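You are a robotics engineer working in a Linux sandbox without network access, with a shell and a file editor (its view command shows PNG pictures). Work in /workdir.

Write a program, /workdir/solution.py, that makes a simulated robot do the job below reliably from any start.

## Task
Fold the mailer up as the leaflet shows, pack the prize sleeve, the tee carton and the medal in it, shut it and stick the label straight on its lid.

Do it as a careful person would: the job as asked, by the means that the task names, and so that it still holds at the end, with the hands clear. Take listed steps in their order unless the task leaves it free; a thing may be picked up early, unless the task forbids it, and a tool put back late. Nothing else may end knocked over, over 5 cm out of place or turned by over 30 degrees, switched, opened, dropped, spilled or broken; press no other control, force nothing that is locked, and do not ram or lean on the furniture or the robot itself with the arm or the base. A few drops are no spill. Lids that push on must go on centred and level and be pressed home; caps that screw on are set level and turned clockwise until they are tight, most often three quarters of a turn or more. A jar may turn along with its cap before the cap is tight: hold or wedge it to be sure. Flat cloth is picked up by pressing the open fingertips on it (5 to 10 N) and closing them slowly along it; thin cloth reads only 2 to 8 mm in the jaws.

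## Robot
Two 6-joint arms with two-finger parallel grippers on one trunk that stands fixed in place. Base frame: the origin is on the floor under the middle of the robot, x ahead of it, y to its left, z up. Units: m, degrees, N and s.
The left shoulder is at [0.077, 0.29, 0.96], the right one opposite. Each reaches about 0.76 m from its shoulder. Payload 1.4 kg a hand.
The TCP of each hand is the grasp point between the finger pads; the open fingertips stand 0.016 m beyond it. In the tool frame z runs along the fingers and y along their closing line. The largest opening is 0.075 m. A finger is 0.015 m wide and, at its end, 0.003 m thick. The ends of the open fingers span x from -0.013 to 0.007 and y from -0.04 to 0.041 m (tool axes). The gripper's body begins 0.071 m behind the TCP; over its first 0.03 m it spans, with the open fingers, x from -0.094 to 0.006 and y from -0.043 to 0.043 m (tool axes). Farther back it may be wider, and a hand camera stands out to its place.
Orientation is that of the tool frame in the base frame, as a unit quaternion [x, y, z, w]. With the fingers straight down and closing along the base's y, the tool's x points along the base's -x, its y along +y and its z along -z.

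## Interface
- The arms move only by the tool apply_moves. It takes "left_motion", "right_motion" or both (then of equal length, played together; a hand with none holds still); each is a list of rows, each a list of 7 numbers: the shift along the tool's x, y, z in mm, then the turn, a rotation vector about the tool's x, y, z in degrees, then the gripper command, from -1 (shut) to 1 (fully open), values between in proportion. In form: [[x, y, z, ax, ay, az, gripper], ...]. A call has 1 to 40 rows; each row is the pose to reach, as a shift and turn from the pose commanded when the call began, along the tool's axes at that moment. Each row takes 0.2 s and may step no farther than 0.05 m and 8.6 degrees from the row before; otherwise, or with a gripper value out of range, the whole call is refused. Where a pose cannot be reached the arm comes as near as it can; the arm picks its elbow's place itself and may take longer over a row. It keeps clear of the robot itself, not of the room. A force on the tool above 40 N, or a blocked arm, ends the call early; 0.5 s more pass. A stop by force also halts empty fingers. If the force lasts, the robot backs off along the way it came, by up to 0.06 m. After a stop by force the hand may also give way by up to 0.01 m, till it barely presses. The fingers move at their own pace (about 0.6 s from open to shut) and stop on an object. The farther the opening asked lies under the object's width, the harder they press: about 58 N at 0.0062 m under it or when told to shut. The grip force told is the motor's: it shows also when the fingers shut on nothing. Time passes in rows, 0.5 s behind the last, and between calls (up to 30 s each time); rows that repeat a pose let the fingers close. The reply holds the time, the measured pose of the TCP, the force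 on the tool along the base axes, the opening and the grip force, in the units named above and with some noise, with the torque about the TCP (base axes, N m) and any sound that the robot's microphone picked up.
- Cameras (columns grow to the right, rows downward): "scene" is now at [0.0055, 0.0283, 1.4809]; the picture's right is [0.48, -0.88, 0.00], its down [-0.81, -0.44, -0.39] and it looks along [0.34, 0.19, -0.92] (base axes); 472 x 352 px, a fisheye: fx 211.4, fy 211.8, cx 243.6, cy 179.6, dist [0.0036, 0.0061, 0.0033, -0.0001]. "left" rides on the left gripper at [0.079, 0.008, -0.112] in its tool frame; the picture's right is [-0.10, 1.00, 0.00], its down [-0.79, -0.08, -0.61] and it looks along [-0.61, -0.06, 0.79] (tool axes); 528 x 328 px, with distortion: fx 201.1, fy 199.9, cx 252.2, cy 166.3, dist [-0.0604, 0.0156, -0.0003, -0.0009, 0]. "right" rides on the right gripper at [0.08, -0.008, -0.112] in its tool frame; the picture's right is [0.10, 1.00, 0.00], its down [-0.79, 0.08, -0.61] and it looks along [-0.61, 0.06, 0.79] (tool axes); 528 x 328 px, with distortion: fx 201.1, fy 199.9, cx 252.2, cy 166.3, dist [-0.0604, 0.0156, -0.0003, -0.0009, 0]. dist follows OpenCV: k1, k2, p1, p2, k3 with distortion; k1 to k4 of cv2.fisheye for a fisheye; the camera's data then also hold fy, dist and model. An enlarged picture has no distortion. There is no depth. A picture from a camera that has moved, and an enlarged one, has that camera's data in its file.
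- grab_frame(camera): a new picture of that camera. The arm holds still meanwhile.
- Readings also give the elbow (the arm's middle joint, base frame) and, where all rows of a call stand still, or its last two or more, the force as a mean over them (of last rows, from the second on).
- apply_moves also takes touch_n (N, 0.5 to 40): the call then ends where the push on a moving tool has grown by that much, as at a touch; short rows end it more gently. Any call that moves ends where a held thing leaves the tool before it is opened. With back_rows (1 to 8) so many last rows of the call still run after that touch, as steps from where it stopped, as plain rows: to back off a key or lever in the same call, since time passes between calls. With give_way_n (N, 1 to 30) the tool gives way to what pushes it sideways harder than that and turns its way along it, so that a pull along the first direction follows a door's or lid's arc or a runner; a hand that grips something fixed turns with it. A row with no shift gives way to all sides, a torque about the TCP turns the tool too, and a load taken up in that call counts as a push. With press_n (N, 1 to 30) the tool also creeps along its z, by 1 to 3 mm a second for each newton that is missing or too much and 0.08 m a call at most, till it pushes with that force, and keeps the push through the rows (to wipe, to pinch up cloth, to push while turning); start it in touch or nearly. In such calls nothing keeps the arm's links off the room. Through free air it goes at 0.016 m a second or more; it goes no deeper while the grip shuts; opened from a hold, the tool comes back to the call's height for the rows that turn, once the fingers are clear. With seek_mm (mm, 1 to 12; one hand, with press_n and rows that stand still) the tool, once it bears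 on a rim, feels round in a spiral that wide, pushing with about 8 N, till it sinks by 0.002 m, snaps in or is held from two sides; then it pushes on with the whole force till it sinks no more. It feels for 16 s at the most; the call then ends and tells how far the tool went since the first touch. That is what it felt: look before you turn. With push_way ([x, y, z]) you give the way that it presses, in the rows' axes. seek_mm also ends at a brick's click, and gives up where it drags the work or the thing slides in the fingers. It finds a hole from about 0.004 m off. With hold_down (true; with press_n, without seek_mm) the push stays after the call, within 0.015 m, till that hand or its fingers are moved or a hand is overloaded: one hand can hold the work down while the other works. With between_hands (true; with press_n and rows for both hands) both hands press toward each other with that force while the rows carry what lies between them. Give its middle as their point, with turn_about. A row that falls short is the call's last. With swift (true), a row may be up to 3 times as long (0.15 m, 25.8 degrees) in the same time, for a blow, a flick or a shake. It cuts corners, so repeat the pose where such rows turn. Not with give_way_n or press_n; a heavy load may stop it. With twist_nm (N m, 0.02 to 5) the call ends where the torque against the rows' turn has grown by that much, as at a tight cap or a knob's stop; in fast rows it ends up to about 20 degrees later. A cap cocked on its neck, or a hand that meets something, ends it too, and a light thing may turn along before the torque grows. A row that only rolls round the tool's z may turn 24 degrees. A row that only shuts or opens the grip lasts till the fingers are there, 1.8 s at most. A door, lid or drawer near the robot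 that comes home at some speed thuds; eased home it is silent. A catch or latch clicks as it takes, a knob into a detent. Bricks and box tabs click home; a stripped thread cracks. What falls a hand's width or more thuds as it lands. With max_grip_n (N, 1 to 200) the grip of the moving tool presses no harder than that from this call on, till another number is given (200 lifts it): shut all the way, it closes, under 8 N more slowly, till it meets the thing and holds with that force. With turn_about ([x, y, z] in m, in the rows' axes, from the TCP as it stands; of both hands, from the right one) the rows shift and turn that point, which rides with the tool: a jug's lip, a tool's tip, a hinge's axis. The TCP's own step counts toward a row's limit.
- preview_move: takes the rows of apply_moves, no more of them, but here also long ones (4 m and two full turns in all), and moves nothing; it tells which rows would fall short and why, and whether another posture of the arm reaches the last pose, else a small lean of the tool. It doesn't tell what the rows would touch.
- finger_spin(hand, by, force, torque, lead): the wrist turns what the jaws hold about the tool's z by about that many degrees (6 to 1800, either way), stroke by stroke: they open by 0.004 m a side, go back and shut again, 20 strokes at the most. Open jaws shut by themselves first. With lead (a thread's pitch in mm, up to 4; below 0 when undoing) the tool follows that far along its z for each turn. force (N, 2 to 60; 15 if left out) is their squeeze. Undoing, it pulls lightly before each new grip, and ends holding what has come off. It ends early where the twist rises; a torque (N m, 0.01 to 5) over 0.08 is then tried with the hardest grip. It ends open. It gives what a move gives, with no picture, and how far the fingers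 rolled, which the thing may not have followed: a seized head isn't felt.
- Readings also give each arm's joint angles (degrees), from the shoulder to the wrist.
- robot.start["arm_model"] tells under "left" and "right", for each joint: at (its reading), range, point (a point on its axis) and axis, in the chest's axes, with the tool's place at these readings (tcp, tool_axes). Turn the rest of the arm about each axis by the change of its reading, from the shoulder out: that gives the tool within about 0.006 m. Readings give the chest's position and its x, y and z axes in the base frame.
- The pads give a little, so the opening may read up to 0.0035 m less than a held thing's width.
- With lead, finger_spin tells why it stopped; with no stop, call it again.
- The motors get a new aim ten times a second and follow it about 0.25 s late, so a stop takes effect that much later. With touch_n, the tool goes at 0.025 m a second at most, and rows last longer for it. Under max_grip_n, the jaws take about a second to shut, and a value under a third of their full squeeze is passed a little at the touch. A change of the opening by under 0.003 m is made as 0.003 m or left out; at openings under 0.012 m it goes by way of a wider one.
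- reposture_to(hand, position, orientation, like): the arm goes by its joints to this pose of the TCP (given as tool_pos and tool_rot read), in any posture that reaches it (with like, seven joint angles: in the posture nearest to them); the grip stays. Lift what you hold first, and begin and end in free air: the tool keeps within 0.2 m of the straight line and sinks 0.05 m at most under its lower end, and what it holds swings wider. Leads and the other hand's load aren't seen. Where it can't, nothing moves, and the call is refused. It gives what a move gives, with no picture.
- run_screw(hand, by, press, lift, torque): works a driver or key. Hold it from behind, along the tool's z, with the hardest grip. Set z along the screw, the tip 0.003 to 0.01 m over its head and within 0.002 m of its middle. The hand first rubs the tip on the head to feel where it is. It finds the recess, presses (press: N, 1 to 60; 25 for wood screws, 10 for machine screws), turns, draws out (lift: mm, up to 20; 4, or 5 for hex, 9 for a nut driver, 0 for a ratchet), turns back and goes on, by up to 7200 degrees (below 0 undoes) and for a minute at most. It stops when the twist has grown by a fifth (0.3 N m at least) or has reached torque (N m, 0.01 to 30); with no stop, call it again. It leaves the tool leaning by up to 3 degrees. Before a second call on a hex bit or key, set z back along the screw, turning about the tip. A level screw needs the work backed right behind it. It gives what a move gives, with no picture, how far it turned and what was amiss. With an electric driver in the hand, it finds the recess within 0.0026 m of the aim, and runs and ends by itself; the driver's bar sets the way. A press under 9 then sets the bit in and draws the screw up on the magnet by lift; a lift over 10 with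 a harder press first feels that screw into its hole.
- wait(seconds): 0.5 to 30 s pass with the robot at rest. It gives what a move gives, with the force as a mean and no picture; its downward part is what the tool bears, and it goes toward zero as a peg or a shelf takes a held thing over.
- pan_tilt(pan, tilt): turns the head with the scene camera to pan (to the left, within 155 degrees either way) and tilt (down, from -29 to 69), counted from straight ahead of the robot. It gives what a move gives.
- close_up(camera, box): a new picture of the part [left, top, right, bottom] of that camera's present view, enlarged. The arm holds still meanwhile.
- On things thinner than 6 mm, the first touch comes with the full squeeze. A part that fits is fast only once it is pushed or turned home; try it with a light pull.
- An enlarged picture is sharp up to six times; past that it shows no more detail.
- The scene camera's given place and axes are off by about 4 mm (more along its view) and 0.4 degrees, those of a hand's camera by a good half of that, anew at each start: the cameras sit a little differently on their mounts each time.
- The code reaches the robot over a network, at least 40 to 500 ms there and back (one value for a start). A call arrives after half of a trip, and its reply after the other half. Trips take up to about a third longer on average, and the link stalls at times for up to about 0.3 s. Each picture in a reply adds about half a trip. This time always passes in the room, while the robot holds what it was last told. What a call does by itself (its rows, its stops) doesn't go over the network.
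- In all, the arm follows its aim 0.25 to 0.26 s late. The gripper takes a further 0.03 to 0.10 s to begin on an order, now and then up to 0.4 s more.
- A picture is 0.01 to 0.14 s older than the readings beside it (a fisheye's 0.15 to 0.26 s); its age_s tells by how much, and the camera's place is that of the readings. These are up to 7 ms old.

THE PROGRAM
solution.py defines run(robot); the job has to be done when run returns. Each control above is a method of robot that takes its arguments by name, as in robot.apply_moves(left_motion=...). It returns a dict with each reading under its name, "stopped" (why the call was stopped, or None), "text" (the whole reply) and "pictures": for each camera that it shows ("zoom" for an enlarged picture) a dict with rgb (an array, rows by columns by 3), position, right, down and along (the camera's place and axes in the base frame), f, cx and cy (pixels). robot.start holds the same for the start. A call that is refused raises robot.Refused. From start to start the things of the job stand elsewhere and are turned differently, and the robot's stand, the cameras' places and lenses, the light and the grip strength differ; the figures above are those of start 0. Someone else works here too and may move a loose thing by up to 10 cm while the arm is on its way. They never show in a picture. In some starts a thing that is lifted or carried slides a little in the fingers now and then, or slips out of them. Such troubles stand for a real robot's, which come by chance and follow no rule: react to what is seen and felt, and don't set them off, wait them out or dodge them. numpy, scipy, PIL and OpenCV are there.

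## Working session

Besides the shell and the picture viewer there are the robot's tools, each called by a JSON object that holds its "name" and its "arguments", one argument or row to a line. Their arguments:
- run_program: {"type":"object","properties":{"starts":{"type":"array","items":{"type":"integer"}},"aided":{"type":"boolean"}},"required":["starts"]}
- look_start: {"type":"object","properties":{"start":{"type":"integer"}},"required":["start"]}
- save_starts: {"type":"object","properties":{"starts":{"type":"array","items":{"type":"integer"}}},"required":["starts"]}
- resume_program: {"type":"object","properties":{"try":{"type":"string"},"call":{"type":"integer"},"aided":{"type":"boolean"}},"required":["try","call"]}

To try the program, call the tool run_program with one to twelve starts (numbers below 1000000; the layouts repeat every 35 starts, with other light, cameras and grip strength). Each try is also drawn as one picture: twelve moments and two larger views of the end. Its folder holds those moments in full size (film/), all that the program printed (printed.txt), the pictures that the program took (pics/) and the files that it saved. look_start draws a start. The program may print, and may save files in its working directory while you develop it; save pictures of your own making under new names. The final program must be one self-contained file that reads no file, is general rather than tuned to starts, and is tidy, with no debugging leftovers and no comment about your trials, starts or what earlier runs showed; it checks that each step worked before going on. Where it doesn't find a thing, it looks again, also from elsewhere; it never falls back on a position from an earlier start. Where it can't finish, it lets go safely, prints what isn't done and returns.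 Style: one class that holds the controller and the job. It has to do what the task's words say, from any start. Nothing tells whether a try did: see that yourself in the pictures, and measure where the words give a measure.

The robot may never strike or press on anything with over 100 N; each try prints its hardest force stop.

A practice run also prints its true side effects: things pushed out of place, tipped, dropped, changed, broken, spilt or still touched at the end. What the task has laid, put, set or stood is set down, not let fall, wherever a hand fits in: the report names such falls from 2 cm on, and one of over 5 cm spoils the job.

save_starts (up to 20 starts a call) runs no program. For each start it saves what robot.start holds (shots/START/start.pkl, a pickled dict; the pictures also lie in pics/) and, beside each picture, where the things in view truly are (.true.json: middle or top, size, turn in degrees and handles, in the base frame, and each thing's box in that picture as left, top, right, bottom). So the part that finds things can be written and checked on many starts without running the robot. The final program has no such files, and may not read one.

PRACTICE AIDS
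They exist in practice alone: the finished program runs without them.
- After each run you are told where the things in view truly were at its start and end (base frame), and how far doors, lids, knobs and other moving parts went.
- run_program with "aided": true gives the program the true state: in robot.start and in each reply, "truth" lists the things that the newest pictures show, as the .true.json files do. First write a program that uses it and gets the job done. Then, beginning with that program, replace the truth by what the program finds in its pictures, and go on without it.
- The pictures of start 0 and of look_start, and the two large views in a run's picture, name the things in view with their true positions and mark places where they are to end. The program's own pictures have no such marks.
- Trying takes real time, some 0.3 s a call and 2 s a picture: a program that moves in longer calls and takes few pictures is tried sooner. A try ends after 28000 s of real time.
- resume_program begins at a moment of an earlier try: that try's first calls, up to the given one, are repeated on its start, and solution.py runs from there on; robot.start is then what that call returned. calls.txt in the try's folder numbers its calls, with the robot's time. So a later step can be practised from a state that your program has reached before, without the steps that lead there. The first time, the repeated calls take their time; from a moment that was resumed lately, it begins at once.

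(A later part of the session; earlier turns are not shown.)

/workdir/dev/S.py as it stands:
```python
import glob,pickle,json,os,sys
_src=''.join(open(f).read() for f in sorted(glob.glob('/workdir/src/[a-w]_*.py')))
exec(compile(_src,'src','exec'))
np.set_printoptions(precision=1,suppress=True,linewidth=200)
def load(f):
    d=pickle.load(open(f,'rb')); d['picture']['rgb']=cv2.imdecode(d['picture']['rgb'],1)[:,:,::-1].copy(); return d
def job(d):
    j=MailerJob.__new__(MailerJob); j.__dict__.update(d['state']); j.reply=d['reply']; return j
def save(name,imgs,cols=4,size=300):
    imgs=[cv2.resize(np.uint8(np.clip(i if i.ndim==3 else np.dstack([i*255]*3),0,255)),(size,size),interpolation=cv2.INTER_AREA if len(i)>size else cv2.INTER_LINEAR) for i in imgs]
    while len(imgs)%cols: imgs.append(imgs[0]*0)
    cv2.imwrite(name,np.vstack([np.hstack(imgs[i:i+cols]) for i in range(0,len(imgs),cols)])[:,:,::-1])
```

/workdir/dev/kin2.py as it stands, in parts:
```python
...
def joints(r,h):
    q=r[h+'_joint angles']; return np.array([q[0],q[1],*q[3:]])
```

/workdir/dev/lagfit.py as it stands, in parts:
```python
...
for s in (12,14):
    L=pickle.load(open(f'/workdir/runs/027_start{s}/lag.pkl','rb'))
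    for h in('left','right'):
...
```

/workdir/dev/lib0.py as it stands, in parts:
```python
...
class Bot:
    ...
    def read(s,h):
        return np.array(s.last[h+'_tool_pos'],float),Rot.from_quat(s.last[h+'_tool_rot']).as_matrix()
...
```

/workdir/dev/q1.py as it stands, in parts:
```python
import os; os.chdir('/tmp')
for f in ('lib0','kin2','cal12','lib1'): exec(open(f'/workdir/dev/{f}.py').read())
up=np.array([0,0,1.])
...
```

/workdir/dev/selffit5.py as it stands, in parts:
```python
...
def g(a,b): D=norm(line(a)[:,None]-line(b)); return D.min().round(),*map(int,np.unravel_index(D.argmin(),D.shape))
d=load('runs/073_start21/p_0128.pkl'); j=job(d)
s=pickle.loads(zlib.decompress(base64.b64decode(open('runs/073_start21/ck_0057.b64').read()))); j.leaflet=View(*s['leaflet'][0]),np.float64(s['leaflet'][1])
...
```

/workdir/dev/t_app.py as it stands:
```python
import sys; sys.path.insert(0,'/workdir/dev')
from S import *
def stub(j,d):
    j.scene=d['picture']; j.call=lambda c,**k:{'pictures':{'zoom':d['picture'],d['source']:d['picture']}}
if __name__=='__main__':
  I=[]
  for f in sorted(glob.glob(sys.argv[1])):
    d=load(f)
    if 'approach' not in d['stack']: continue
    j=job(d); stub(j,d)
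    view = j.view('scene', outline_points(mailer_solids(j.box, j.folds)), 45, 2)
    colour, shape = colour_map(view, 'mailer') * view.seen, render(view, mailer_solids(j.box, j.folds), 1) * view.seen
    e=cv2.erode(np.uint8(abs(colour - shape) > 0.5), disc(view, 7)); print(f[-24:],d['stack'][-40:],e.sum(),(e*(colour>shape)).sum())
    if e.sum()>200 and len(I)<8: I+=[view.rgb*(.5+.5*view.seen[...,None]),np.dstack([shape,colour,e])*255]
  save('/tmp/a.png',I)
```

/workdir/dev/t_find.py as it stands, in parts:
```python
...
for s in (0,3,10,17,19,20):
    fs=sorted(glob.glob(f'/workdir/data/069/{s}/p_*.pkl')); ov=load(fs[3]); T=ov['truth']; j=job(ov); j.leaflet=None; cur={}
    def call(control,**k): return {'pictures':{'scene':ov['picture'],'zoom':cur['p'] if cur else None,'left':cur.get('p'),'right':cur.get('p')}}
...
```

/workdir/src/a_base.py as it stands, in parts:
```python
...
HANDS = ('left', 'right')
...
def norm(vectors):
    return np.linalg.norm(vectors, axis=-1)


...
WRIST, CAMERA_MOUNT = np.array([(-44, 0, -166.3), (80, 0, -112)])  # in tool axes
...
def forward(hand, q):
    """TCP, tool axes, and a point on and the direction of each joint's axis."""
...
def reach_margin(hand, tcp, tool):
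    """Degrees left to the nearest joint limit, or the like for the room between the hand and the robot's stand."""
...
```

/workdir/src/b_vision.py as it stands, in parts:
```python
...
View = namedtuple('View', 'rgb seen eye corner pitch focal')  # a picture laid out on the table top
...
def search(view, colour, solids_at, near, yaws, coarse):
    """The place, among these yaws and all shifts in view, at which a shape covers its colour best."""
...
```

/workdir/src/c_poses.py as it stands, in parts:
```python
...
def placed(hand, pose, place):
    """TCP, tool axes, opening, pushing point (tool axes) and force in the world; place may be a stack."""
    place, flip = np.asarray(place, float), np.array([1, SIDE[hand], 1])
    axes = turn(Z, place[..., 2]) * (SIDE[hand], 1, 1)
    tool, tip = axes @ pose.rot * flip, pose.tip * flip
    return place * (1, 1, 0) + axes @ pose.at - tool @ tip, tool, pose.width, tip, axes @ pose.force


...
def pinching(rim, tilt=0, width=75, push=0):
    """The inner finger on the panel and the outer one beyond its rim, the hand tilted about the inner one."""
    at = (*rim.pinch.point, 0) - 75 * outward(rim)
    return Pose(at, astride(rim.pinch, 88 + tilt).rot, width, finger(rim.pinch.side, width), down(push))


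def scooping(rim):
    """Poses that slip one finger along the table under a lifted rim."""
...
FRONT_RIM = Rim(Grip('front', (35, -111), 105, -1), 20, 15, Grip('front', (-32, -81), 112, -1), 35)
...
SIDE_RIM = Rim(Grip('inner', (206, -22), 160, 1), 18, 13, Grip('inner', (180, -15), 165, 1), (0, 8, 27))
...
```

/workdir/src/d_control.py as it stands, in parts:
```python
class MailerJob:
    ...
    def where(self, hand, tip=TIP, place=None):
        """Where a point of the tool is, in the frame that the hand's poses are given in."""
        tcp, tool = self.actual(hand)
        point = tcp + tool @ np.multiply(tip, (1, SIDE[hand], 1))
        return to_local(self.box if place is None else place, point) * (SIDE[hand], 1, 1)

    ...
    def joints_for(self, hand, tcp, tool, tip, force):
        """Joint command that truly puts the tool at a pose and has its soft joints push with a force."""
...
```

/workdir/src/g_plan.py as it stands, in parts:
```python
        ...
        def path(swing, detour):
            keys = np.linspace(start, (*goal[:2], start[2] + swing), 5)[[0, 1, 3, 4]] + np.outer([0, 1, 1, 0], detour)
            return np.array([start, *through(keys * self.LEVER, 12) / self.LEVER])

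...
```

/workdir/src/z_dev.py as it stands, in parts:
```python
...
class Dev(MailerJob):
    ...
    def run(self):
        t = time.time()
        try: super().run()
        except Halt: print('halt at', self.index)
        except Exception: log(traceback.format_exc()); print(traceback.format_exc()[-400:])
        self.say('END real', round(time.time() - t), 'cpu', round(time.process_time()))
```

```bash
cd /workdir; cat > /tmp/p.py <<'E'
import sys; sys.path.insert(0,'/workdir/dev')
from S import *
for r in sorted(glob.glob('runs/074*'))+['runs/073_start21','runs/073_start7']:
    log=open(r+'/log.txt').read(); mv=open(r+'/moves.txt').read(); F=sorted(glob.glob(r+'/p_*.pkl')); last=-9
    for n in map(int,re.findall(r'^(\d+) fold_front>lift>approach>travel',mv,re.M)):
        if n-last<5: continue
        last=n; d=pickle.load(open([f for f in F if int(f[-8:-4])<n][-1],'rb')); j=job(d); P={}; b=re.search(rf'\[{n} .*short by ([\d.]+)',log)
        t,R,_,tip,f=placed('left',scooping(FRONT_RIM)[0],j.box); Q={'left':j.joints_for('left',t,R,tip,f),'right':j.joints['right']}
        for h in HANDS:
            t,R,pv,_=forward(h,Q[h]); K=[pv[1],pv[2],pv[3],pv[4],t]; P[h]=np.array([np.linspace(a,b_,11) for a,b_ in zip(K,K[1:])]+[np.linspace(*[t+R@CAMERA_MOUNT]*2,11)])
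        D=norm(P['left'][:,None,:,None]-P['right'][None,:,None]).min((2,3)).round().astype(int)
        print(r[5:].replace('start',''),j.box.round().astype(int).tolist(),'BLOCK'+b[1] if b else 'ok',D[1].tolist(),D[2].tolist(),D[4].tolist(),j.where('right').round()[0],Q['right'].round().astype(int).tolist())
E
python3 /tmp/p.py
```

```text
074_0 [411, 79, -38] BLOCK0.016 [100, 100, 266, 307, 318] [100, 100, 249, 274, 261] [260, 251, 305, 306, 296] 162.0 [24, 73, 55, 42, 67, -27]
074_0 [404, 64, -42] ok [138, 140, 259, 284, 266] [138, 140, 259, 277, 230] [301, 308, 340, 309, 290] 166.0 [22, 55, 62, 42, 63, -25]
074_10 [441, 118, -38] BLOCK0.023 [108, 107, 260, 306, 306] [85, 81, 238, 268, 243] [220, 207, 273, 278, 251] 117.0 [30, 86, 29, 53, 70, -16]
074_10 [440, 117, -39] BLOCK0.019 [107, 107, 261, 306, 307] [91, 87, 238, 268, 244] [228, 213, 274, 278, 251] 118.0 [30, 83, 34, 50, 70, -16]
074_10 [434, 101, -42] BLOCK0.004 [135, 135, 283, 309, 279] [134, 134, 283, 298, 239] [280, 279, 350, 319, 286] 164.0 [25, 71, 30, 56, 65, -17]
074_12 [423, 99, -51] ok [151, 149, 272, 305, 366] [151, 148, 251, 267, 309] [294, 265, 289, 287, 342] 134.0 [28, 69, 60, 46, 66, -57]
074_17 [428, 138, -44] ok [137, 128, 240, 283, 286] [136, 125, 217, 243, 221] [286, 251, 273, 273, 253] 121.0 [32, 73, 55, 41, 74, -11]
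074_19 [422, 143, -51] ok [200, 185, 256, 297, 306] [199, 175, 223, 251, 239] [343, 283, 289, 288, 280] 136.0 [31, 66, 70, 29, 73, -5]
074_21 [456, 117, -43] BLOCK0.024 [149, 148, 277, 319, 317] [117, 113, 249, 277, 252] [245, 235, 297, 298, 273] 133.0 [27, 89, 24, 58, 72, -15]
074_21 [453, 91, -47] BLOCK0.033 [154, 151, 269, 291, 259] [154, 151, 268, 275, 213] [304, 296, 332, 297, 265] 135.0 [25, 65, 43, 51, 69, -14]
074_21 [453, 120, -41] BLOCK0.023 [133, 128, 250, 276, 252] [128, 124, 250, 262, 205] [269, 265, 322, 290, 259] 131.0 [28, 76, 21, 61, 68, -16]
074_21 [455, 119, -41] BLOCK0.014 [124, 117, 242, 268, 243] [120, 114, 241, 255, 196] [262, 257, 312, 280, 247] 112.0 [29, 76, 21, 60, 68, -15]
074_26 [425, 139, -38] BLOCK0.011 [125, 125, 278, 318, 318] [112, 111, 257, 283, 259] [247, 239, 305, 301, 280] 138.0 [30, 84, 33, 54, 67, -21]
074_26 [417, 124, -43] ok [155, 153, 268, 292, 262] [155, 153, 268, 281, 223] [315, 310, 340, 298, 273] 134.0 [29, 60, 52, 46, 64, -16]
074_28 [438, 137, -42] BLOCK0.014 [139, 137, 267, 311, 315] [113, 107, 240, 271, 251] [244, 229, 283, 287, 269] 131.0 [30, 88, 26, 54, 71, -16]
074_28 [436, 110, -44] BLOCK0.007 [138, 134, 257, 283, 258] [138, 134, 257, 273, 215] [293, 282, 321, 291, 260] 132.0 [28, 67, 40, 50, 67, -16]
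074_28 [440, 142, -41] BLOCK0.008 [139, 136, 261, 307, 317] [109, 101, 234, 266, 252] [240, 223, 277, 284, 269] 133.0 [31, 89, 24, 53, 71, -17]
074_28 [438, 114, -43] BLOCK0.015 [130, 127, 257, 283, 258] [130, 126, 257, 273, 215] [280, 273, 321, 291, 260] 132.0 [28, 71, 32, 54, 67, -17]
074_3 [419, 94, -48] ok [134, 137, 276, 312, 375] [134, 137, 257, 277, 320] [281, 259, 287, 285, 337] 134.0 [28, 65, 68, 40, 65, -59]
074_5 [426, 97, -51] BLOCK0.04 [149, 148, 277, 311, 374] [148, 146, 254, 272, 317] [290, 263, 289, 288, 345] 133.0 [28, 69, 61, 45, 66, -58]
074_5 [424, 96, -50] ok [160, 158, 273, 287, 331] [160, 158, 273, 275, 293] [313, 302, 320, 289, 338] 133.0 [28, 60, 51, 55, 63, -60]
074_7 [423, 93, -49] ok [142, 141, 273, 307, 371] [141, 141, 253, 271, 315] [288, 262, 289, 287, 343] 134.0 [28, 68, 63, 44, 65, -59]
073_21 [470, 20, -44] BLOCK0.011 [89, 89, 275, 314, 309] [86, 86, 252, 275, 247] [232, 227, 297, 294, 267] 132.0 [18, 76, 48, 49, 69, -25]
073_21 [470, 19, -43] BLOCK0.022 [92, 92, 264, 284, 251] [92, 92, 264, 271, 208] [251, 256, 329, 291, 261] 131.0 [18, 68, 37, 60, 65, -25]
073_21 [473, 18, -43] BLOCK0.042 [83, 83, 263, 283, 250] [83, 83, 263, 270, 208] [241, 244, 329, 291, 261] 136.0 [18, 71, 30, 63, 65, -26]
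073_7 [423, -22, -50] ok [95, 119, 246, 291, 303] [95, 119, 227, 255, 241] [254, 252, 272, 275, 262] 133.0 [14, 54, 92, 22, 68, -26]
```

```bash
cd /workdir; cat > dev/U.py <<'E'
import sys; sys.path.insert(0,'/workdir/dev')
from t_app import *
import zlib,base64
def at(run,n):
    "job with the state of the last picture before call n (leaflet from a checkpoint)"
    r='/workdir/runs/'+run.replace('_','_start'); d=load([f for f in sorted(glob.glob(r+'/p_*.pkl')) if int(f[-8:-4])<=n][-1]); j=job(d); j.d=d; stub(j,d)
    s=pickle.loads(zlib.decompress(base64.b64decode(open(sorted(glob.glob(r+'/ck_*'))[-1]).read()))); j.leaflet=View(*s['leaflet'][0]),np.float64(s['leaflet'][1]); return j
E
cat > /tmp/p.py <<'E'
import sys; sys.path.insert(0,'/workdir/dev')
from U import *
for r in sorted(glob.glob('runs/074*')):
    log=open(r+'/log.txt').read(); mv=open(r+'/moves.txt').read(); last=-99
    for n,h in re.findall(r'^(\d+) fold_side>lift>pinch>move (.)',mv,re.M):
        n=int(n); h={'l':'left','r':'right'}[h]
        if n-last<30: continue
        last=n; j=at(r[5:].replace('start',''),n); b=re.search(rf'\[{n} .*row (\d+): .*short by ([\d.]+)',log); o=[]
        t,R,_,tip,f=placed(h,pinching(SIDE_RIM,0,75,18),j.box); q=j.joints_for(h,t,R,tip,f); t2,R2=forward(h,q)[:2]
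        print(r[5:].replace('start',''),h,j.box.round().astype(int).tolist(),b.groups() if b else 'ok',round(reach_margin(h,t,R)),round(reach_margin(h,t2,R2)),'cam',(t2+R2@CAMERA_MOUNT).round().tolist(),'wrist',(t2+R2@WRIST).round().tolist(),j.errors[h][10:13].round())
E
python3 /tmp/p.py;  W=150 dev/lg 074_start26 300 316;  W=150 dev/lg 074_start3 268 280
```

```text
074_0 left [391, 58, -84] ok 16 4 cam [197.0, 240.0, 88.0] wrist [312.0, 242.0, 159.0] [-4. -5. -2.]
074_0 right [389, 59, -84] ok 27 16 cam [233.0, -150.0, 75.0] wrist [346.0, -127.0, 146.0] [-1. -3.  1.]
074_12 left [390, 39, -84] ok 15 4 cam [199.0, 214.0, 84.0] wrist [314.0, 214.0, 156.0] [-4.  3.  0.]
074_17 left [405, 1, -90] ok 26 14 cam [228.0, 184.0, 81.0] wrist [345.0, 185.0, 149.0] [-7.  2.  1.]
074_19 left [388, 62, -84] ok 14 5 cam [202.0, 240.0, 88.0] wrist [319.0, 247.0, 157.0] [-15.  -8.   1.]
074_19 right [392, 59, -85] ok 27 15 cam [232.0, -150.0, 75.0] wrist [347.0, -134.0, 144.0] [-2. -2.  2.]
074_26 left [390, 59, -84] ('9', '0.009') 15 -1 cam [182.0, 223.0, 85.0] wrist [294.0, 231.0, 161.0] [15.  0. -2.]
074_26 left [391, 62, -84] ('8', '0.007') 15 -1 cam [183.0, 226.0, 85.0] wrist [295.0, 234.0, 161.0] [15.  0. -2.]
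074_3 left [391, 119, -84] ('9', '0.012') 15 -1 cam [182.0, 279.0, 88.0] wrist [293.0, 279.0, 165.0] [18. 10. -3.]
074_3 right [393, 117, -85] ok 27 11 cam [219.0, -104.0, 70.0] wrist [329.0, -80.0, 145.0] [16.  4. -3.]
074_5 left [393, 58, -84] ok 16 4 cam [197.0, 231.0, 86.0] wrist [311.0, 231.0, 159.0] [ 0.  0. -2.]
074_7 left [390, 60, -84] ok 15 2 cam [191.0, 230.0, 85.0] wrist [305.0, 229.0, 159.0] [ 0.  6. -0.]
074_7 right [389, 58, -84] ok 26 13 cam [224.0, -155.0, 75.0] wrist [335.0, -133.0, 148.0] [ 4.  4. -1.]
303 grip side>take>clamp right 2.4
304 grip side>carry right 2.4
306 watch [389.9 58.7 -83.6] m0.93 err [5.9 3.7 0.4] F=87 B=74 Lfe=87 Rfe=86 Lbe=83 Rbe=79
309 ! side>lift>pinch>move left (row 9: the arm would meet the robot's body; short by 0.009 m and 2.0 degrees)
310 ! side>lift>pinch>move left (row 1: the arm would meet the robot's body; short by 0.034 m and 6.0 degrees)
316 watch [381.6 56.7 -85.7] m0.94 err [5.6 2.7 0.3] F=79 B=75 Ri=4(0) Lfe=86 Rfe=71 Lbe=81 Rbe=80
316 FAILED folding the left side wall : a move was cut short (out of reach)
316 == STEP 8 folding the left side wall
269 watch [390.8 119. -83.8] m0.95 err [-0.2 4. 0.2] F=89 B=77 T=4 Lfe=87 Rfe=86 Lbe=82 Rbe=81
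272 ! side>lift>pinch>move left (row 9: the arm would meet the robot's body; short by 0.012 m and 2.0 degrees)
273 ! side>lift>pinch>move left (row 1: the arm would meet the robot's body; short by 0.035 m and 6.0 degrees)
280 watch [374.9 113.9 -89.8] m0.81 err [0.9 3.9 0.2] F=88(77) B=76 L=-4(-0) Lfe=85 Rfe=92 Lbe=82 Rbe=81
280 FAILED folding the left side wall : a move was cut short (out of reach)
280 == STEP 8 folding the left side wall
```

```bash
cd /workdir; wc -l src/*.py; ls dev; ls runs | tail -15
```

```text
  290 src/a_base.py
  176 src/b_vision.py
  205 src/c_poses.py
  209 src/d_control.py
   55 src/e_calib.py
   77 src/f_look.py
   99 src/g_plan.py
  175 src/h_hands.py
  329 src/i_steps.py
   22 src/x2.py
   83 src/z_dev.py
 1720 total
S.py
U.py
bodyfit.py
cal12.py
cam.py
dry.py
dry2.py
dry3.py
e1.py
e10.py
e11.py
e12.py
e13.py
e14.py
e15.py
e16.py
e17.py
e18.py
e19.py
e2.py
e20.py
e21.py
e22.py
e23.py
e24.py
e25.py
e26.py
e27.py
e28.py
e29.py
e3.py
e30.py
e31.py
e32.py
e33.py
e34.py
e35.py
e36.py
e37.py
e38.py
e39.py
e4.py
e40.py
e41.py
e42.py
e43.py
e43d.py
e44.py
e45.py
e46.py
e5.py
e6.py
e7.py
e8.py
e9.py
ed.py
fitarm.py
fitarm2.py
fitarm3.py
fitarm4.py
keep
kfit.py
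kin.py
kin2.py
ks.py
lagfit.py
lay.py
lay2.py
lg
lib0.py
lib1.py
lib2.py
mk
mk2
mkcal.py
model.py
mont.py
o1.py
olddef
pairs.py
pnp.py
pnp12.pkl
pnp14.pkl
pnp18.pkl
q1.py
q2.py
selffit.py
selffit2.py
selffit3.py
selffit4.py
selffit5.py
show.py
t_app.py
t_find.py
t_find35.py
t_kin.py
t_meas.py
t_plan.py
t_watch.py
073_start21
073_start3
073_start7
074_start0
074_start10
074_start12
074_start17
074_start19
074_start21
074_start26
074_start28
074_start3
074_start33
074_start5
074_start7
```

```bash
cd /workdir; cat src/a_base.py src/c_poses.py
```

```text
"""Fold up the mailer, pack the three prizes, shut the lid and stick the label on it.

Lengths are in mm and angles in degrees; world axes are the base's, with z counted from the table top.
A place is (x, y, yaw) on the table. Hand poses are given in the frame of a place as the right hand needs
them, and are mirrored in x for the left hand.
"""
import re
from collections import namedtuple
from contextlib import suppress
from functools import partial
from itertools import product

import cv2
import numpy as np
from scipy.ndimage import binary_fill_holes, distance_transform_edt, map_coordinates
from scipy.optimize import lsq_linear
from scipy.spatial import cKDTree
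from scipy.spatial.transform import Rotation

HANDS = ('left', 'right')
SIDE = {'left': -1, 'right': 1}
OTHER = {'left': 'right', 'right': 'left'}
X, Y, Z = np.eye(3)
TABLE = 740 * Z
MIDDLE = 480 * X  # of the arms' working range


# ---------------------------------------------------------------- geometry

def sin(angle):
    return np.sin(np.radians(angle))


def cos(angle):
    return np.cos(np.radians(angle))


def atan(y, x):
    return np.degrees(np.arctan2(y, x))


def norm(vectors):
    return np.linalg.norm(vectors, axis=-1)


def wrap(angle, period=360):
    return (angle + period / 2) % period - period / 2


def turn(axis, angle):
    """Rotation matrix about a unit axis; an array of angles gives a stack of them."""
    skew = np.array([[0, -axis[2], axis[1]], [axis[2], 0, -axis[0]], [-axis[1], axis[0], 0]])
    angle = np.asarray(angle)[..., None, None]
    return np.eye(3) + sin(angle) * skew + (1 - cos(angle)) * (skew @ skew)


def matrix_of(vector):
    return Rotation.from_rotvec(np.radians(vector)).as_matrix()


def vector_of(matrix):
    return np.degrees(Rotation.from_matrix(matrix).as_rotvec())


def to_world(place, points):
    place = np.asarray(place, float)
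    return (turn(Z, place[..., 2]) @ np.asarray(points)[..., None])[..., 0] + place * (1, 1, 0)


def to_local(place, points):
    return (np.asarray(points) - (place[0], place[1], 0)) @ turn(Z, place[2])


def through(keys, step):
    """Values that lead from the first key through the others, no more than a step apart."""
    keys = np.array(keys, float)
    return [value for a, b in zip(keys, keys[1:]) for value in np.linspace(a, b, int(np.max(abs(b - a)) / step) + 2)[1:]]


# ---------------------------------------------------------------- the arms

JOINT_RANGE = np.array([[-148, -88, 20, -88, 2, -118], [173, 118, 162, 88, 178, 118]])
STIFFNESS = np.radians([80, 80, 80, 10, 10, 10]) * 1000  # N mm a degree
LINK_WEIGHTS = 9.81 * np.array([1.2, 0.9, 0.45, 0.4, 0.7])
WRIST, CAMERA_MOUNT = np.array([(-44, 0, -166.3), (80, 0, -112)])  # in tool axes
STAND = (156, 100)  # x and z of the upper front edge of the robot's stand
ARM_GUARD = np.array([20, 25, 35, 35, 55, 70, 73, 73])  # radii round arm_points that the robot keeps off the other arm's
ARM_ERRORS = 15  # the entries of the error model that concern the fingers; the rest concern the camera
ERROR_MEAN = np.r_[[0] * 6, 0.08, 0.12, 0.6, 1.1, [0] * 11]
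ERROR_SPREAD = np.r_[[2] * 6, 0.06, 0.08, 0.6, 0.8, 7, 7, 4, 0.4, 0.8, [3] * 3, [0.3] * 3]


def forward(hand, q):
    """TCP, tool axes, and a point on and the direction of each joint's axis."""
    s = SIDE[hand]
    pivots = np.array([(60, 220), (80, 220), (80, 484), (325, 544), (399, 544), (399, 544), (565.3, 500)])
    pivots = np.insert(pivots, 1, -300 * s, axis=1)
    axes, tool = np.array([Z * s, Y, Y, Y, -Z * s, X * s]), turn(Y, 90)
    for i, angle in enumerate(q - np.array([0, 0, 90, 0, 90, 0])):
        rot = turn(axes[i], angle)
        pivots[i:], axes[i:], tool = (pivots[i:] - pivots[i]) @ rot.T + pivots[i], axes[i:] @ rot.T, rot @ tool
    return pivots[6], tool, pivots[:6], axes


def inverse(hand, tcp, tool):
    """Joint angles for a tool pose, or a stack of them; a pose too far off gives an elbow out of range."""
    s, upper, fore = SIDE[hand], 264, np.hypot(245, 60)
    wrist = tcp + tool @ WRIST - (60, -300 * s, 220)
    azimuth = atan(wrist[..., 1], wrist[..., 0])
    local = turn(Z, -azimuth) @ tool
    yaw = np.degrees(np.arcsin(np.clip(local[..., 1, 2], -1, 1)))
    pitch = atan(-local[..., 2, 2], local[..., 0, 2])
    out, up = norm(wrist[..., :2]) - 20 - 74 * cos(pitch), wrist[..., 2] + 74 * sin(pitch)
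    stretch = (out ** 2 + up ** 2 - upper ** 2 - fore ** 2) / (2 * upper * fore)
    bend = np.degrees(np.arccos(np.clip(stretch, -1, 1))) - 100 * np.maximum(stretch - 1, 0)
    shoulder = atan(out, up) - atan(fore * sin(bend), upper + fore * cos(bend))
    elbow = bend + atan(60, 245)
    rest = turn(Z, -yaw) @ turn(Y, -pitch) @ local
    return np.stack([s * azimuth, shoulder, elbow, wrap(pitch - shoulder - elbow + 90), 90 - s * yaw,
                     s * atan(rest[..., 2, 1], rest[..., 1, 1])], -1)


def reach_margin(hand, tcp, tool):
    """Degrees left to the nearest joint limit, or the like for the room between the hand and the robot's stand."""
    q = inverse(hand, tcp, tool)
    margin = np.minimum(q - JOINT_RANGE[0], JOINT_RANGE[1] - q).min(-1)
    for centre, radius in ((WRIST, 52), (WRIST + 90 * Z, 63), (CAMERA_MOUNT, 30), (0 * Z, 30)):
        beyond = (tcp + tool @ centre)[..., ::2] - STAND
        margin = np.minimum(margin, (norm(np.maximum(beyond, 0)) - radius) / 3)
    return margin


def nearest_joints(hand, tcp, tool, tip):
    """Joint angles within their ranges; at a limit the tool leans, but its tip keeps its place."""
    q, limits = inverse(hand, tcp, tool), JOINT_RANGE + [[1], [-1]]
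    for _ in range(4 * (q != np.clip(q, *limits)).any()):
        q = np.clip(q, *limits)
        at, rot, pivots, axes = forward(hand, q)
        slopes = np.c_[np.radians(np.cross(axes, at + rot @ tip - pivots)), axes / 3].T
        q += lsq_linear(slopes, np.r_[tcp - at + (tool - rot) @ tip, vector_of(tool @ rot.T) / 3], np.clip(limits - q, -9, 9)).x
    return q


def arm_points(hand, tcp, tool):
    """Points from the middle of the upper arm to the wrist."""
    q, wrist = inverse(hand, tcp, tool), tcp + tool @ WRIST
    links = np.stack([turn(Z, SIDE[hand] * q[..., 0]) @ turn(Y, q[..., 1:last].sum(-1) - crank) @ Z
                      for last, crank in ((2, 0), (3, atan(60, 245)), (4, 0))], -2)
    lengths = [(130, 252, 74), (65, 252, 74), (0, 252, 74), (0, 160, 74), (0, 70, 74), (0, 0, 74), (0, 0, 37), (0, 0, 0)]
    return wrist[..., None, :] - lengths @ links


def error_basis(hand, q):
    """True less read tool pose (shift, turn) for a unit of each joint offset, sag, base and camera error."""
    tcp, tool, pivots, axes = forward(hand, q)

    def twist(axis, point):
        return np.r_[np.radians(np.cross(axis, tcp - point)), axis]

    centres = np.vstack([(pivots[1:4] + pivots[2:5]) / 2, pivots[4] + np.outer([10, 70], tool[:, 2])])
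    joints = [twist(axis, pivot) for axis, pivot in zip(axes, pivots)]
    sag = [joints[i] * (LINK_WEIGHTS[i - 1:] @ np.cross(Z, centres[i - 1:] - pivots[i]) @ axes[i]) / 1000
           for i in range(1, 5)]
    base = [*np.eye(6)[:3], twist(X, pivots[1]), twist(Y, pivots[1])]
    camera = [np.r_[axis, 0, 0, 0] for axis in tool.T] + [twist(axis, tcp + tool @ CAMERA_MOUNT) for axis in tool.T]
    return np.array(joints + sag + base + camera).T


def hand_spheres(width):
    """Centres (tool axes) and radii of balls that make up a hand."""
    fingers = [(x, s * (width / 2 + r / 2), 16 - back, r) for s in (-1, 1)
               for back, r in ((5, 7), (20, 9), (40, 13), (64, 18)) for x in (7 - r / 2, r / 2 - 13 - 0.7 * back)]
    body = [(x, y, -90, 26) for x in (-74, -44, -14) for y in (-22, 22)] + [(-44, 0, z, 40) for z in (-130, -166, -200)]
    balls = np.array(fingers + body + [(18, 0, -126, 15), (44, 0, -126, 15), (84, 0, -118, 30)])
    return balls[:, :3], balls[:, 3]


# ---------------------------------------------------------------- the things

CARD = 2.7
EAR = [(80, 52), (88, 54.5), (124, 55.5), (124, 88), (99.5, 102.5), (80, 104)]
FLAP = [(66.5, 200.6), (66.5, 228), (64.5, 238), (59.5, 245), (52, 250), (43, 251.5)]
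FRONT = [(0, -96), (7, -98.5), (10.5, -106), (80, -106), (80, -104), (80, -52), (80, -49)]
BACK = [(80, 49), (80, 52), (80, 104), (80, 106.3), (72, 106.3)]
LID = [(72, 106.3), (72, 108), (72, 194), (72, 200.6), (66.5, 200.6)]


def both_halves(half):
    return half + [(-x, y) for x, y in half[::-1] if x]


# name: parent, a point on the crease, outline in the flat blank; those from 'outer' on are there twice
PANELS = {
    'floor': (None, None, both_halves([(83.3, -49), (83.3, 49)])),
    'front': ('floor', -49 * Y, both_halves(FRONT)),
    'back': ('floor', 49 * Y, both_halves(BACK)),
    'lid': ('back', 106.3 * Y, both_halves(LID)),
    'flap': ('lid', 200.6 * Y, both_halves(FLAP)),
    'outer': ('floor', 83.3 * X, [(83.3, -50.3), (140.3, -50.3), (140.3, 50.3), (83.3, 50.3)]),
    'top': ('outer', 140.3 * X, [(140.3, -46.3), (147.2, -46.3), (147.2, 46.3), (140.3, 46.3)]),
    'inner': ('top', 147.2 * X, [(147.2, -46.3), (201, -43.3), (201, 43.3), (147.2, 46.3)]),
    'front ear': ('front', 80 * X, [(x, -y) for x, y in EAR[::-1]]),
    'back ear': ('back', 80 * X, EAR),
    'wing': ('lid', 72 * X, [(72, 108), (90, 115), (103, 126), (119, 148), (119, 177), (72, 194)]),
}
MIDDLE_PANELS = list(PANELS)[:5]
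SIZES = {'sleeve': (43, 88, 43), 'tee carton': (40, 76, 18), 'medal': (50, 50, 18), 'block': (84, 104, 64),
         'open box': (245, 125, 205), 'shut box': (170, 102, 60)}
PRIZES = ('sleeve', 'tee carton', 'medal')
LABEL = np.array([(28, -36, 0), (28, 36, 0), (-28, 36, 0), (-28, -36, 0)])
LABEL_GRIP = -23 * Y
BLOCK_BEHIND_LABEL = 15 * Y  # the block's size includes the label's free end


def crease(panel, hand):
    """Name of a panel's fold angle on that hand's side."""
    return panel if panel in MIDDLE_PANELS else f'{hand} {panel}'


def panel_frame(panel, folds):
    """Rotation and shift that take a panel from the flat blank to where these fold angles put it."""
    parent, hinge, _ = PANELS[panel]
    if parent is None:
        return np.eye(3), CARD / 2 * Z
    rot, shift = panel_frame(parent, folds)
    own = turn(np.array([hinge[1], -hinge[0], 0]) / norm(hinge), folds.get(panel, 0))
    return rot @ own, shift + rot @ (hinge - own @ hinge)


def chain(panel):
    """The panels that lead from the floor to this one."""
    return chain(PANELS[panel][0]) + [panel] if PANELS[panel][0] else []


def folded(panel, angles):
    """A panel's frame for the last fold angles of its chain; those before them lie flat."""
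    return panel_frame(panel, dict(zip(chain(panel)[::-1], np.atleast_1d(angles)[::-1])))


def panel_faces(panel):
    """The two printed faces of a flat panel and the faces of its cut edges, all wound anticlockwise."""
    outline = np.insert(np.array(PANELS[panel][2], float), 2, 0, axis=1)
    hinges = [hinge for name, (parent, hinge, _) in PANELS.items() if parent and panel in (name, parent)]
    up = CARD / 2 * Z
    faces = [(outline + up, 1), (outline[::-1] - up, 1)]
    for a, b in zip(outline, np.roll(outline, -1, 0)):
        if not any(np.allclose(abs(np.array([a, b]) @ hinge), hinge @ hinge) for hinge in hinges):
            faces.append((np.array([a - up, b - up, b + up, a + up]), 0))
    return faces


FACES = {panel: panel_faces(panel) for panel in PANELS}


def mailer_solids(place, folds):
    """Each panel's faces (corners, whether printed) in the world."""
    solids = []
    for hand in HANDS:
        own = {panel: folds.get(crease(panel, hand), 0) for panel in PANELS}
        axes = turn(Z, place[2]) * (SIDE[hand], 1, 1)
        for panel in PANELS:
            if hand == 'right' or panel not in MIDDLE_PANELS:
                rot, shift = panel_frame(panel, own)
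                rot, shift = (axes @ rot).T, axes @ shift + (place[0], place[1], 0)
                solids.append([(face[::SIDE[hand]] @ rot + shift, printed) for face, printed in FACES[panel]])
    return solids


def thing_solids(name, place, base=0, slope=0):
    """A prize's faces, or the label's, which may slope down from where it is held."""
    if name == 'label':
        corners = (LABEL - LABEL_GRIP) @ turn(X, slope) + LABEL_GRIP + (base or SIZES['block'][2]) * Z
        return [[(to_world(place, corners), 1)]]
    width, length, height = SIZES[name]
    low = to_world(place, [(x * width / 2, y * length / 2, base) for x, y in both_halves([(1, -1), (1, 1)])])
    high = low + height * Z
    return [[(high, 1)] + [(np.array([low[i - 1], low[i], high[i], high[i - 1]]), 1) for i in range(4)]]


def outline_points(solids, pitch=12):
    """Points along the rim of each solid's first face, and along a rim half that size."""
    rims = [np.array(through([*solid[0][0], solid[0][0][0]], pitch)) for solid in solids]
    return np.vstack(rims + [(rim[::2] + rim.mean(0)) / 2 for rim in rims])


def cuboid_distance(place, size, points):
    beyond = abs(to_local(place, points)) - (size[0] / 2, size[1] / 2, size[2])
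    return norm(np.maximum(beyond, 0)) + np.minimum(beyond.max(-1), 0)


# ---------------------------------------------------------------- hand poses

TIP = (0, 0, 16)
GENTLE, FIRM = 10, 200  # N that the jaws may press with
# The tool's point `tip` lies `at` a spot and pushes there with `force`.
Pose = namedtuple('Pose', 'at rot width tip force', defaults=(TIP, (0, 0, 0)))
# Fingers astride a panel: where they end and which way they point in the flat blank, and the face of the tool's y.
Grip = namedtuple('Grip', 'panel point heading side')
# A panel's rim is pinched up off the table at one grip, with these forces, and then taken by another at these angles.
Rim = namedtuple('Rim', 'pinch press squeeze grip angles')
# A part of the work: the mailer's folds, each working hand's key poses, and the ways the other hand may hold it.
Station = namedtuple('Station', 'folds work holds', defaults=([],))


def down(newtons):
    return -newtons * Z


def finger(side, width, x=0):
    """The end of one finger, in tool axes."""
    return x, side * width / 2, 16


def facing(camera, ahead=0, across=0):
    """Fingers down with the camera toward an azimuth, then their tips swung across the box and ahead."""
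    return turn(X, ahead) @ turn(Y, across) @ turn(Z, camera) @ turn(X, 180)


def shifted(pose, by=(0, 0, 0), back=0, **changes):
    """The pose moved by an offset and drawn back along its fingers, without its push."""
    return pose._replace(**{'at': np.add(pose.at, by) - back * pose.rot[:, 2], 'force': down(0), **changes})


def placed(hand, pose, place):
    """TCP, tool axes, opening, pushing point (tool axes) and force in the world; place may be a stack."""
    place, flip = np.asarray(place, float), np.array([1, SIDE[hand], 1])
    axes = turn(Z, place[..., 2]) * (SIDE[hand], 1, 1)
    tool, tip = axes @ pose.rot * flip, pose.tip * flip
    return place * (1, 1, 0) + axes @ pose.at - tool @ tip, tool, pose.width, tip, axes @ pose.force


def along(pose_at, keys, step):
    """Poses of a family whose parameters go through the keys."""
    return [pose_at(*values) for values in [keys[0], *through(keys, step)]]


def astride(grip, angles, push=0):
    rot, shift = folded(grip.panel, angles)
    ahead, across = turn(Z, grip.heading) @ X, grip.side * Z
    return Pose(rot @ (*grip.point, 0) + shift, rot @ np.transpose([np.cross(across, ahead), across, ahead]), 0, TIP, down(push))


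def bending(grip, keys, push=0):
    """Poses that hold a panel while its fold angles go through the keys."""
    return [astride(grip, angles, push) for angles in through(keys, 6.5)]


def outward(rim):
    hinge = PANELS[rim.grip.panel][1]
    return hinge / norm(hinge)


def pinching(rim, tilt=0, width=75, push=0):
    """The inner finger on the panel and the outer one beyond its rim, the hand tilted about the inner one."""
    at = (*rim.pinch.point, 0) - 75 * outward(rim)
    return Pose(at, astride(rim.pinch, 88 + tilt).rot, width, finger(rim.pinch.side, width), down(push))


def scooping(rim):
    """Poses that slip one finger along the table under a lifted rim."""
    point = np.array([*rim.grip.point, 0])
    depth = ((*rim.pinch.point, 0) - point) @ outward(rim)
    keys = [(depth + 15, 60, 45, 0), (depth + 8, 12, 35, 0), (depth + 3, 3, 35, 1), (0, 3, 35, 1)]
    return [Pose(point + out * outward(rim) + up * Z, astride(rim.grip, angle).rot, 40, finger(-rim.grip.side, 40), down(push))
            for out, up, angle, push in keys]


def lifting(rim):
    return [pinching(rim), pinching(rim, 30), *scooping(rim)]


def straddling(lean):
    """One finger inside a side wall and one outside."""
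    return turn(Y, lean) @ facing(-90, 28)


def behind_side(outer, top, inner, reach, lean, width, push):
    """One finger behind the inner panel and one behind the outer, as they rise."""
    rot, shift = folded('inner', (outer, top, inner))
    at = PANELS['inner'][1] + (reach, -4, -np.interp(outer + top + inner, (120, 200), (5, 1.5)))
    return Pose(rot @ at + shift, straddling(lean), width, finger(1, width), rot @ Z * push)


def over_side(x, z, lean, inward, push):
    """The outer finger keeps the wall upright while the inner one rolls the panel down into the box."""
    width = (87 - x) / cos(lean)
    return Pose((x, -4, z), straddling(lean), width, finger(1, width), (-inward, 0, -push))


def behind_wing(angle, push=0, width=None):
    """One finger on the wing's outer face, the other behind the upright lid."""
    width = width or 24 + 38 * sin(max(angle, 90))
    lid = 50 - 2.8 * max(cos(angle), 0) * push + np.interp(angle, (60, 120), (3, 0))  # it yields to the push
    swing = turn(Z, -angle)
    return Pose(swing @ (38, 1.4, 0) + (72, lid, 108), facing(0, 0, 45), width, finger(1, width, -13), swing @ Y * -push)


def on_flap(lid, flap, reach, ahead, width, flap_moment, lid_moment, push):
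    """One finger on the flap's outer face, bending both creases by moments in N cm; the other behind the lid."""
    rot, shift = folded('flap', (90.8, lid, flap))
    lever = rot @ (0, reach, -1.4)
    at = rot @ PANELS['flap'][1] + shift + lever + 18 * X
    levers = np.cross(X, [lever, at - (0, 49, 58.7)])[:, 1:] / 10
    force = np.r_[0, np.linalg.solve(levers, (flap_moment, lid_moment))] + down(push)
    return Pose(at, facing(0, ahead, 40), width, finger(1, width, 7), force)


def tucking(lid, flap):
    """Poses that curl the flap under the lid from these angles on, and lower it behind the front wall."""
    keys = [(14, 62, 33, 8, 52, 6, 11, 0), (17, 88, 32, 0, 48, 11, 15, 0), (17, 97, 32, 0, 35, 12, 15, 0),
            (21, 125, 32, 0, 25, 10, 20, 0), (33, 135, 33, 10, 23, 6, 25, 0), (52, 135, 34, 26, 25, 0, 0, 4.5),
            (72, 128, 36, 42, 32, 0, 0, 5.5)]
    ahead = [key for key in keys if key[0] > lid - 25 and key[1] > min(flap + 5, 120)]
    return along(on_flap, [(lid, flap, 33, 15 + lid / 5, 56, 0, 0, 0)] + ahead, 4)


def on_lid(at, ahead, width, push):
    """The hind finger on top of the lid."""
    return Pose(at, facing(0, ahead, 40), width, finger(-1, width, 7), down(push))


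def on_prize(name, lean=30):
    return Pose((27 if name == 'sleeve' else 8) * Z, facing(-90, lean), 0)


def packing(name, hand):
    """Poses that take a prize from beside the box, in front of the wing, to its seat."""
    pose, (x, y, z) = on_prize(name), SEATS[name] * np.array([SIDE[hand], 1, 1])
    return [shifted(pose, by) for by in [(215, -25, 35), (150, -25, 76), (x, -25, 76), (x, y, 72), (x, y, z)]]


def on_label(tilt, across, y=-23, z=0):
    """The jaws on the label's free end, in the label's frame."""
    return Pose((0, y, SIZES['block'][2] + 1 + z), facing(0, tilt, across), 0)


ROBOT = (0, 0, -90)
PARKED = Pose((450, 225, 220), facing(-90), 75)
SEATS = {'sleeve': (-30, 8, CARD), 'tee carton': (26, 7, CARD), 'medal': (24, 7, CARD + 18)}
LABEL_SEAT = np.array([20, 0, 60])

FRONT_RIM = Rim(Grip('front', (35, -111), 105, -1), 20, 15, Grip('front', (-32, -81), 112, -1), 35)
EAR_RIM = Rim(Grip('back ear', (129, 72), 170, 1), 15, 9, Grip('back ear', (104, 74), 188, 1), 40)
SIDE_RIM = Rim(Grip('inner', (206, -22), 160, 1), 18, 13, Grip('inner', (180, -15), 165, 1), (0, 8, 27))
HANDLE = Grip('back ear', (110, 78.5), 218, 1)
BACK_EAR = Grip('back ear', (113, 76), 215, 1)
FRONT_EAR = Grip('front ear', (109, -82), 83, 1)
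FLAP_END = Grip('flap', (25, 228.6), 225, 1)

BACK_WALL_KEYS = [(50, 65), (85, 25), (105, 0), (146, 0)]
SIDE_KEYS = [SIDE_RIM.angles, (30, 15, 25), (60, 12, 20), (80, 10, 15), (38, 6, 16)]
HOLD_FRONT = astride(Grip('front', (44, -85), 120, -1), 88)
HOLD_BACK = Grip('back ear', (108, 81), 226, 1)
HOLD_SIDE = Pose((80, -27, 42), facing(-90, 30), 0)
HOLD_FLAT = [[Pose((x, 0, 0), facing(*way), 0)] for x in (135, 165, 120)
             for way in [(0, 0, 30), (-45, 20, 25), (-90, 30, 15), (-90, 10, 10)]]
HOLD_LABEL = Pose((0, 22, 57), facing(0, 0, 40), 0, (7, 0, 16), down(7))

RAISE_SIDE = along(behind_side, [(20, 1, 15, 33, 45, 36, 0), (32, 1, 15, 33, 45, 42, 0), (60, 3, 16, 26, 35, 46, 1.3),
                                 (88, 8, 20, 18, 30, 38, 2.2), (90, 30, 25, 15, 32, 31, 3.5)], 8)
ROLL_SIDE = along(over_side, [(67, 72, 34, 2, 3), (66, 60, 30, 2, 7), (65, 46, 20, 1.5, 8), (58, 30, 8, 1, 6), (53, 10, -1, 1, 3)], 3.5)
PULL_SIDE = [Pose((86, -4, 9), straddling(-1), width, finger(-1, width), down(1)) for width in (28, 22, 16, 10)]
LATCH_SIDE = [Pose((75.5, -4, 9), straddling(-lean), 0, finger(1, (9 + 38 * sin(lean)) / cos(lean)), (1, 0, -8))
              for lean in range(4, 19, 2)]
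PUSH_WING = [behind_wing(angle, np.interp(angle, (-20, 10, 100, 130), (0, 2.5, 2.5, 2))) for angle in through([-42, 130], 8)]
SQUEEZE_WING = [behind_wing(132, 1, 36)] + [behind_wing(angle, 0, CARD + 38 * sin(angle)) for angle in through([132, 167], 8)]
LEAVE_WING = [behind_wing(140, 0, 36), behind_wing(120), behind_wing(90), behind_wing(60), shifted(behind_wing(60), (60, 0, 30))]


def stations():
    def held(grip, *keys):
        return [astride(grip, angles) for angles in [keys[0], *through(keys, 42)]]

    walls = {'front': 88, 'back': 85}
    tray = dict(walls, **{f'{hand} {panel}': 90 for hand in HANDS for panel in chain('inner')})
    handle = lifting(EAR_RIM) + held(EAR_RIM.grip, 40, 110) + held(HANDLE, (0, 65), (35, 65))
    ears = held(BACK_EAR, (76, 2), (76, 138)) + held(FRONT_EAR, (86, 2), (86, 145))
    ears.append(shifted(ears[0], back=32))
    side = lifting(SIDE_RIM) + held(SIDE_RIM.grip, *SIDE_KEYS) + RAISE_SIDE[::3] + ROLL_SIDE[-1:]
    flap = held(FLAP_END, (88, 0, 0), (88, -7, 85)) + [shifted(astride(FLAP_END, (88, 0, 55)), back=75)]
    last = {hand: packing('sleeve', hand) + [HOLD_SIDE] + PUSH_WING[::7] for hand in HANDS}
    last['right'] += flap + tucking(0, 50)[::-8]
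    return {
        'front': Station({}, {'left': lifting(FRONT_RIM) + held(FRONT_RIM.grip, 35, 150)}, HOLD_FLAT),
        'ear': Station({'front': 88}, {'left': handle}, HOLD_FLAT),
        'back': Station({'front': 88, 'back': 40}, {'left': held(HANDLE, *BACK_WALL_KEYS, (83, 0))}),
        **{f'{hand} ears': Station(walls, {hand: ears}, HOLD_FLAT) for hand in HANDS},
        **{f'{hand} side': Station(walls, {hand: side}, [[HOLD_FRONT, astride(HOLD_BACK, (85, 82))]]) for hand in HANDS},
        'packing': Station(tray, last),
    }


STATIONS = stations()
```

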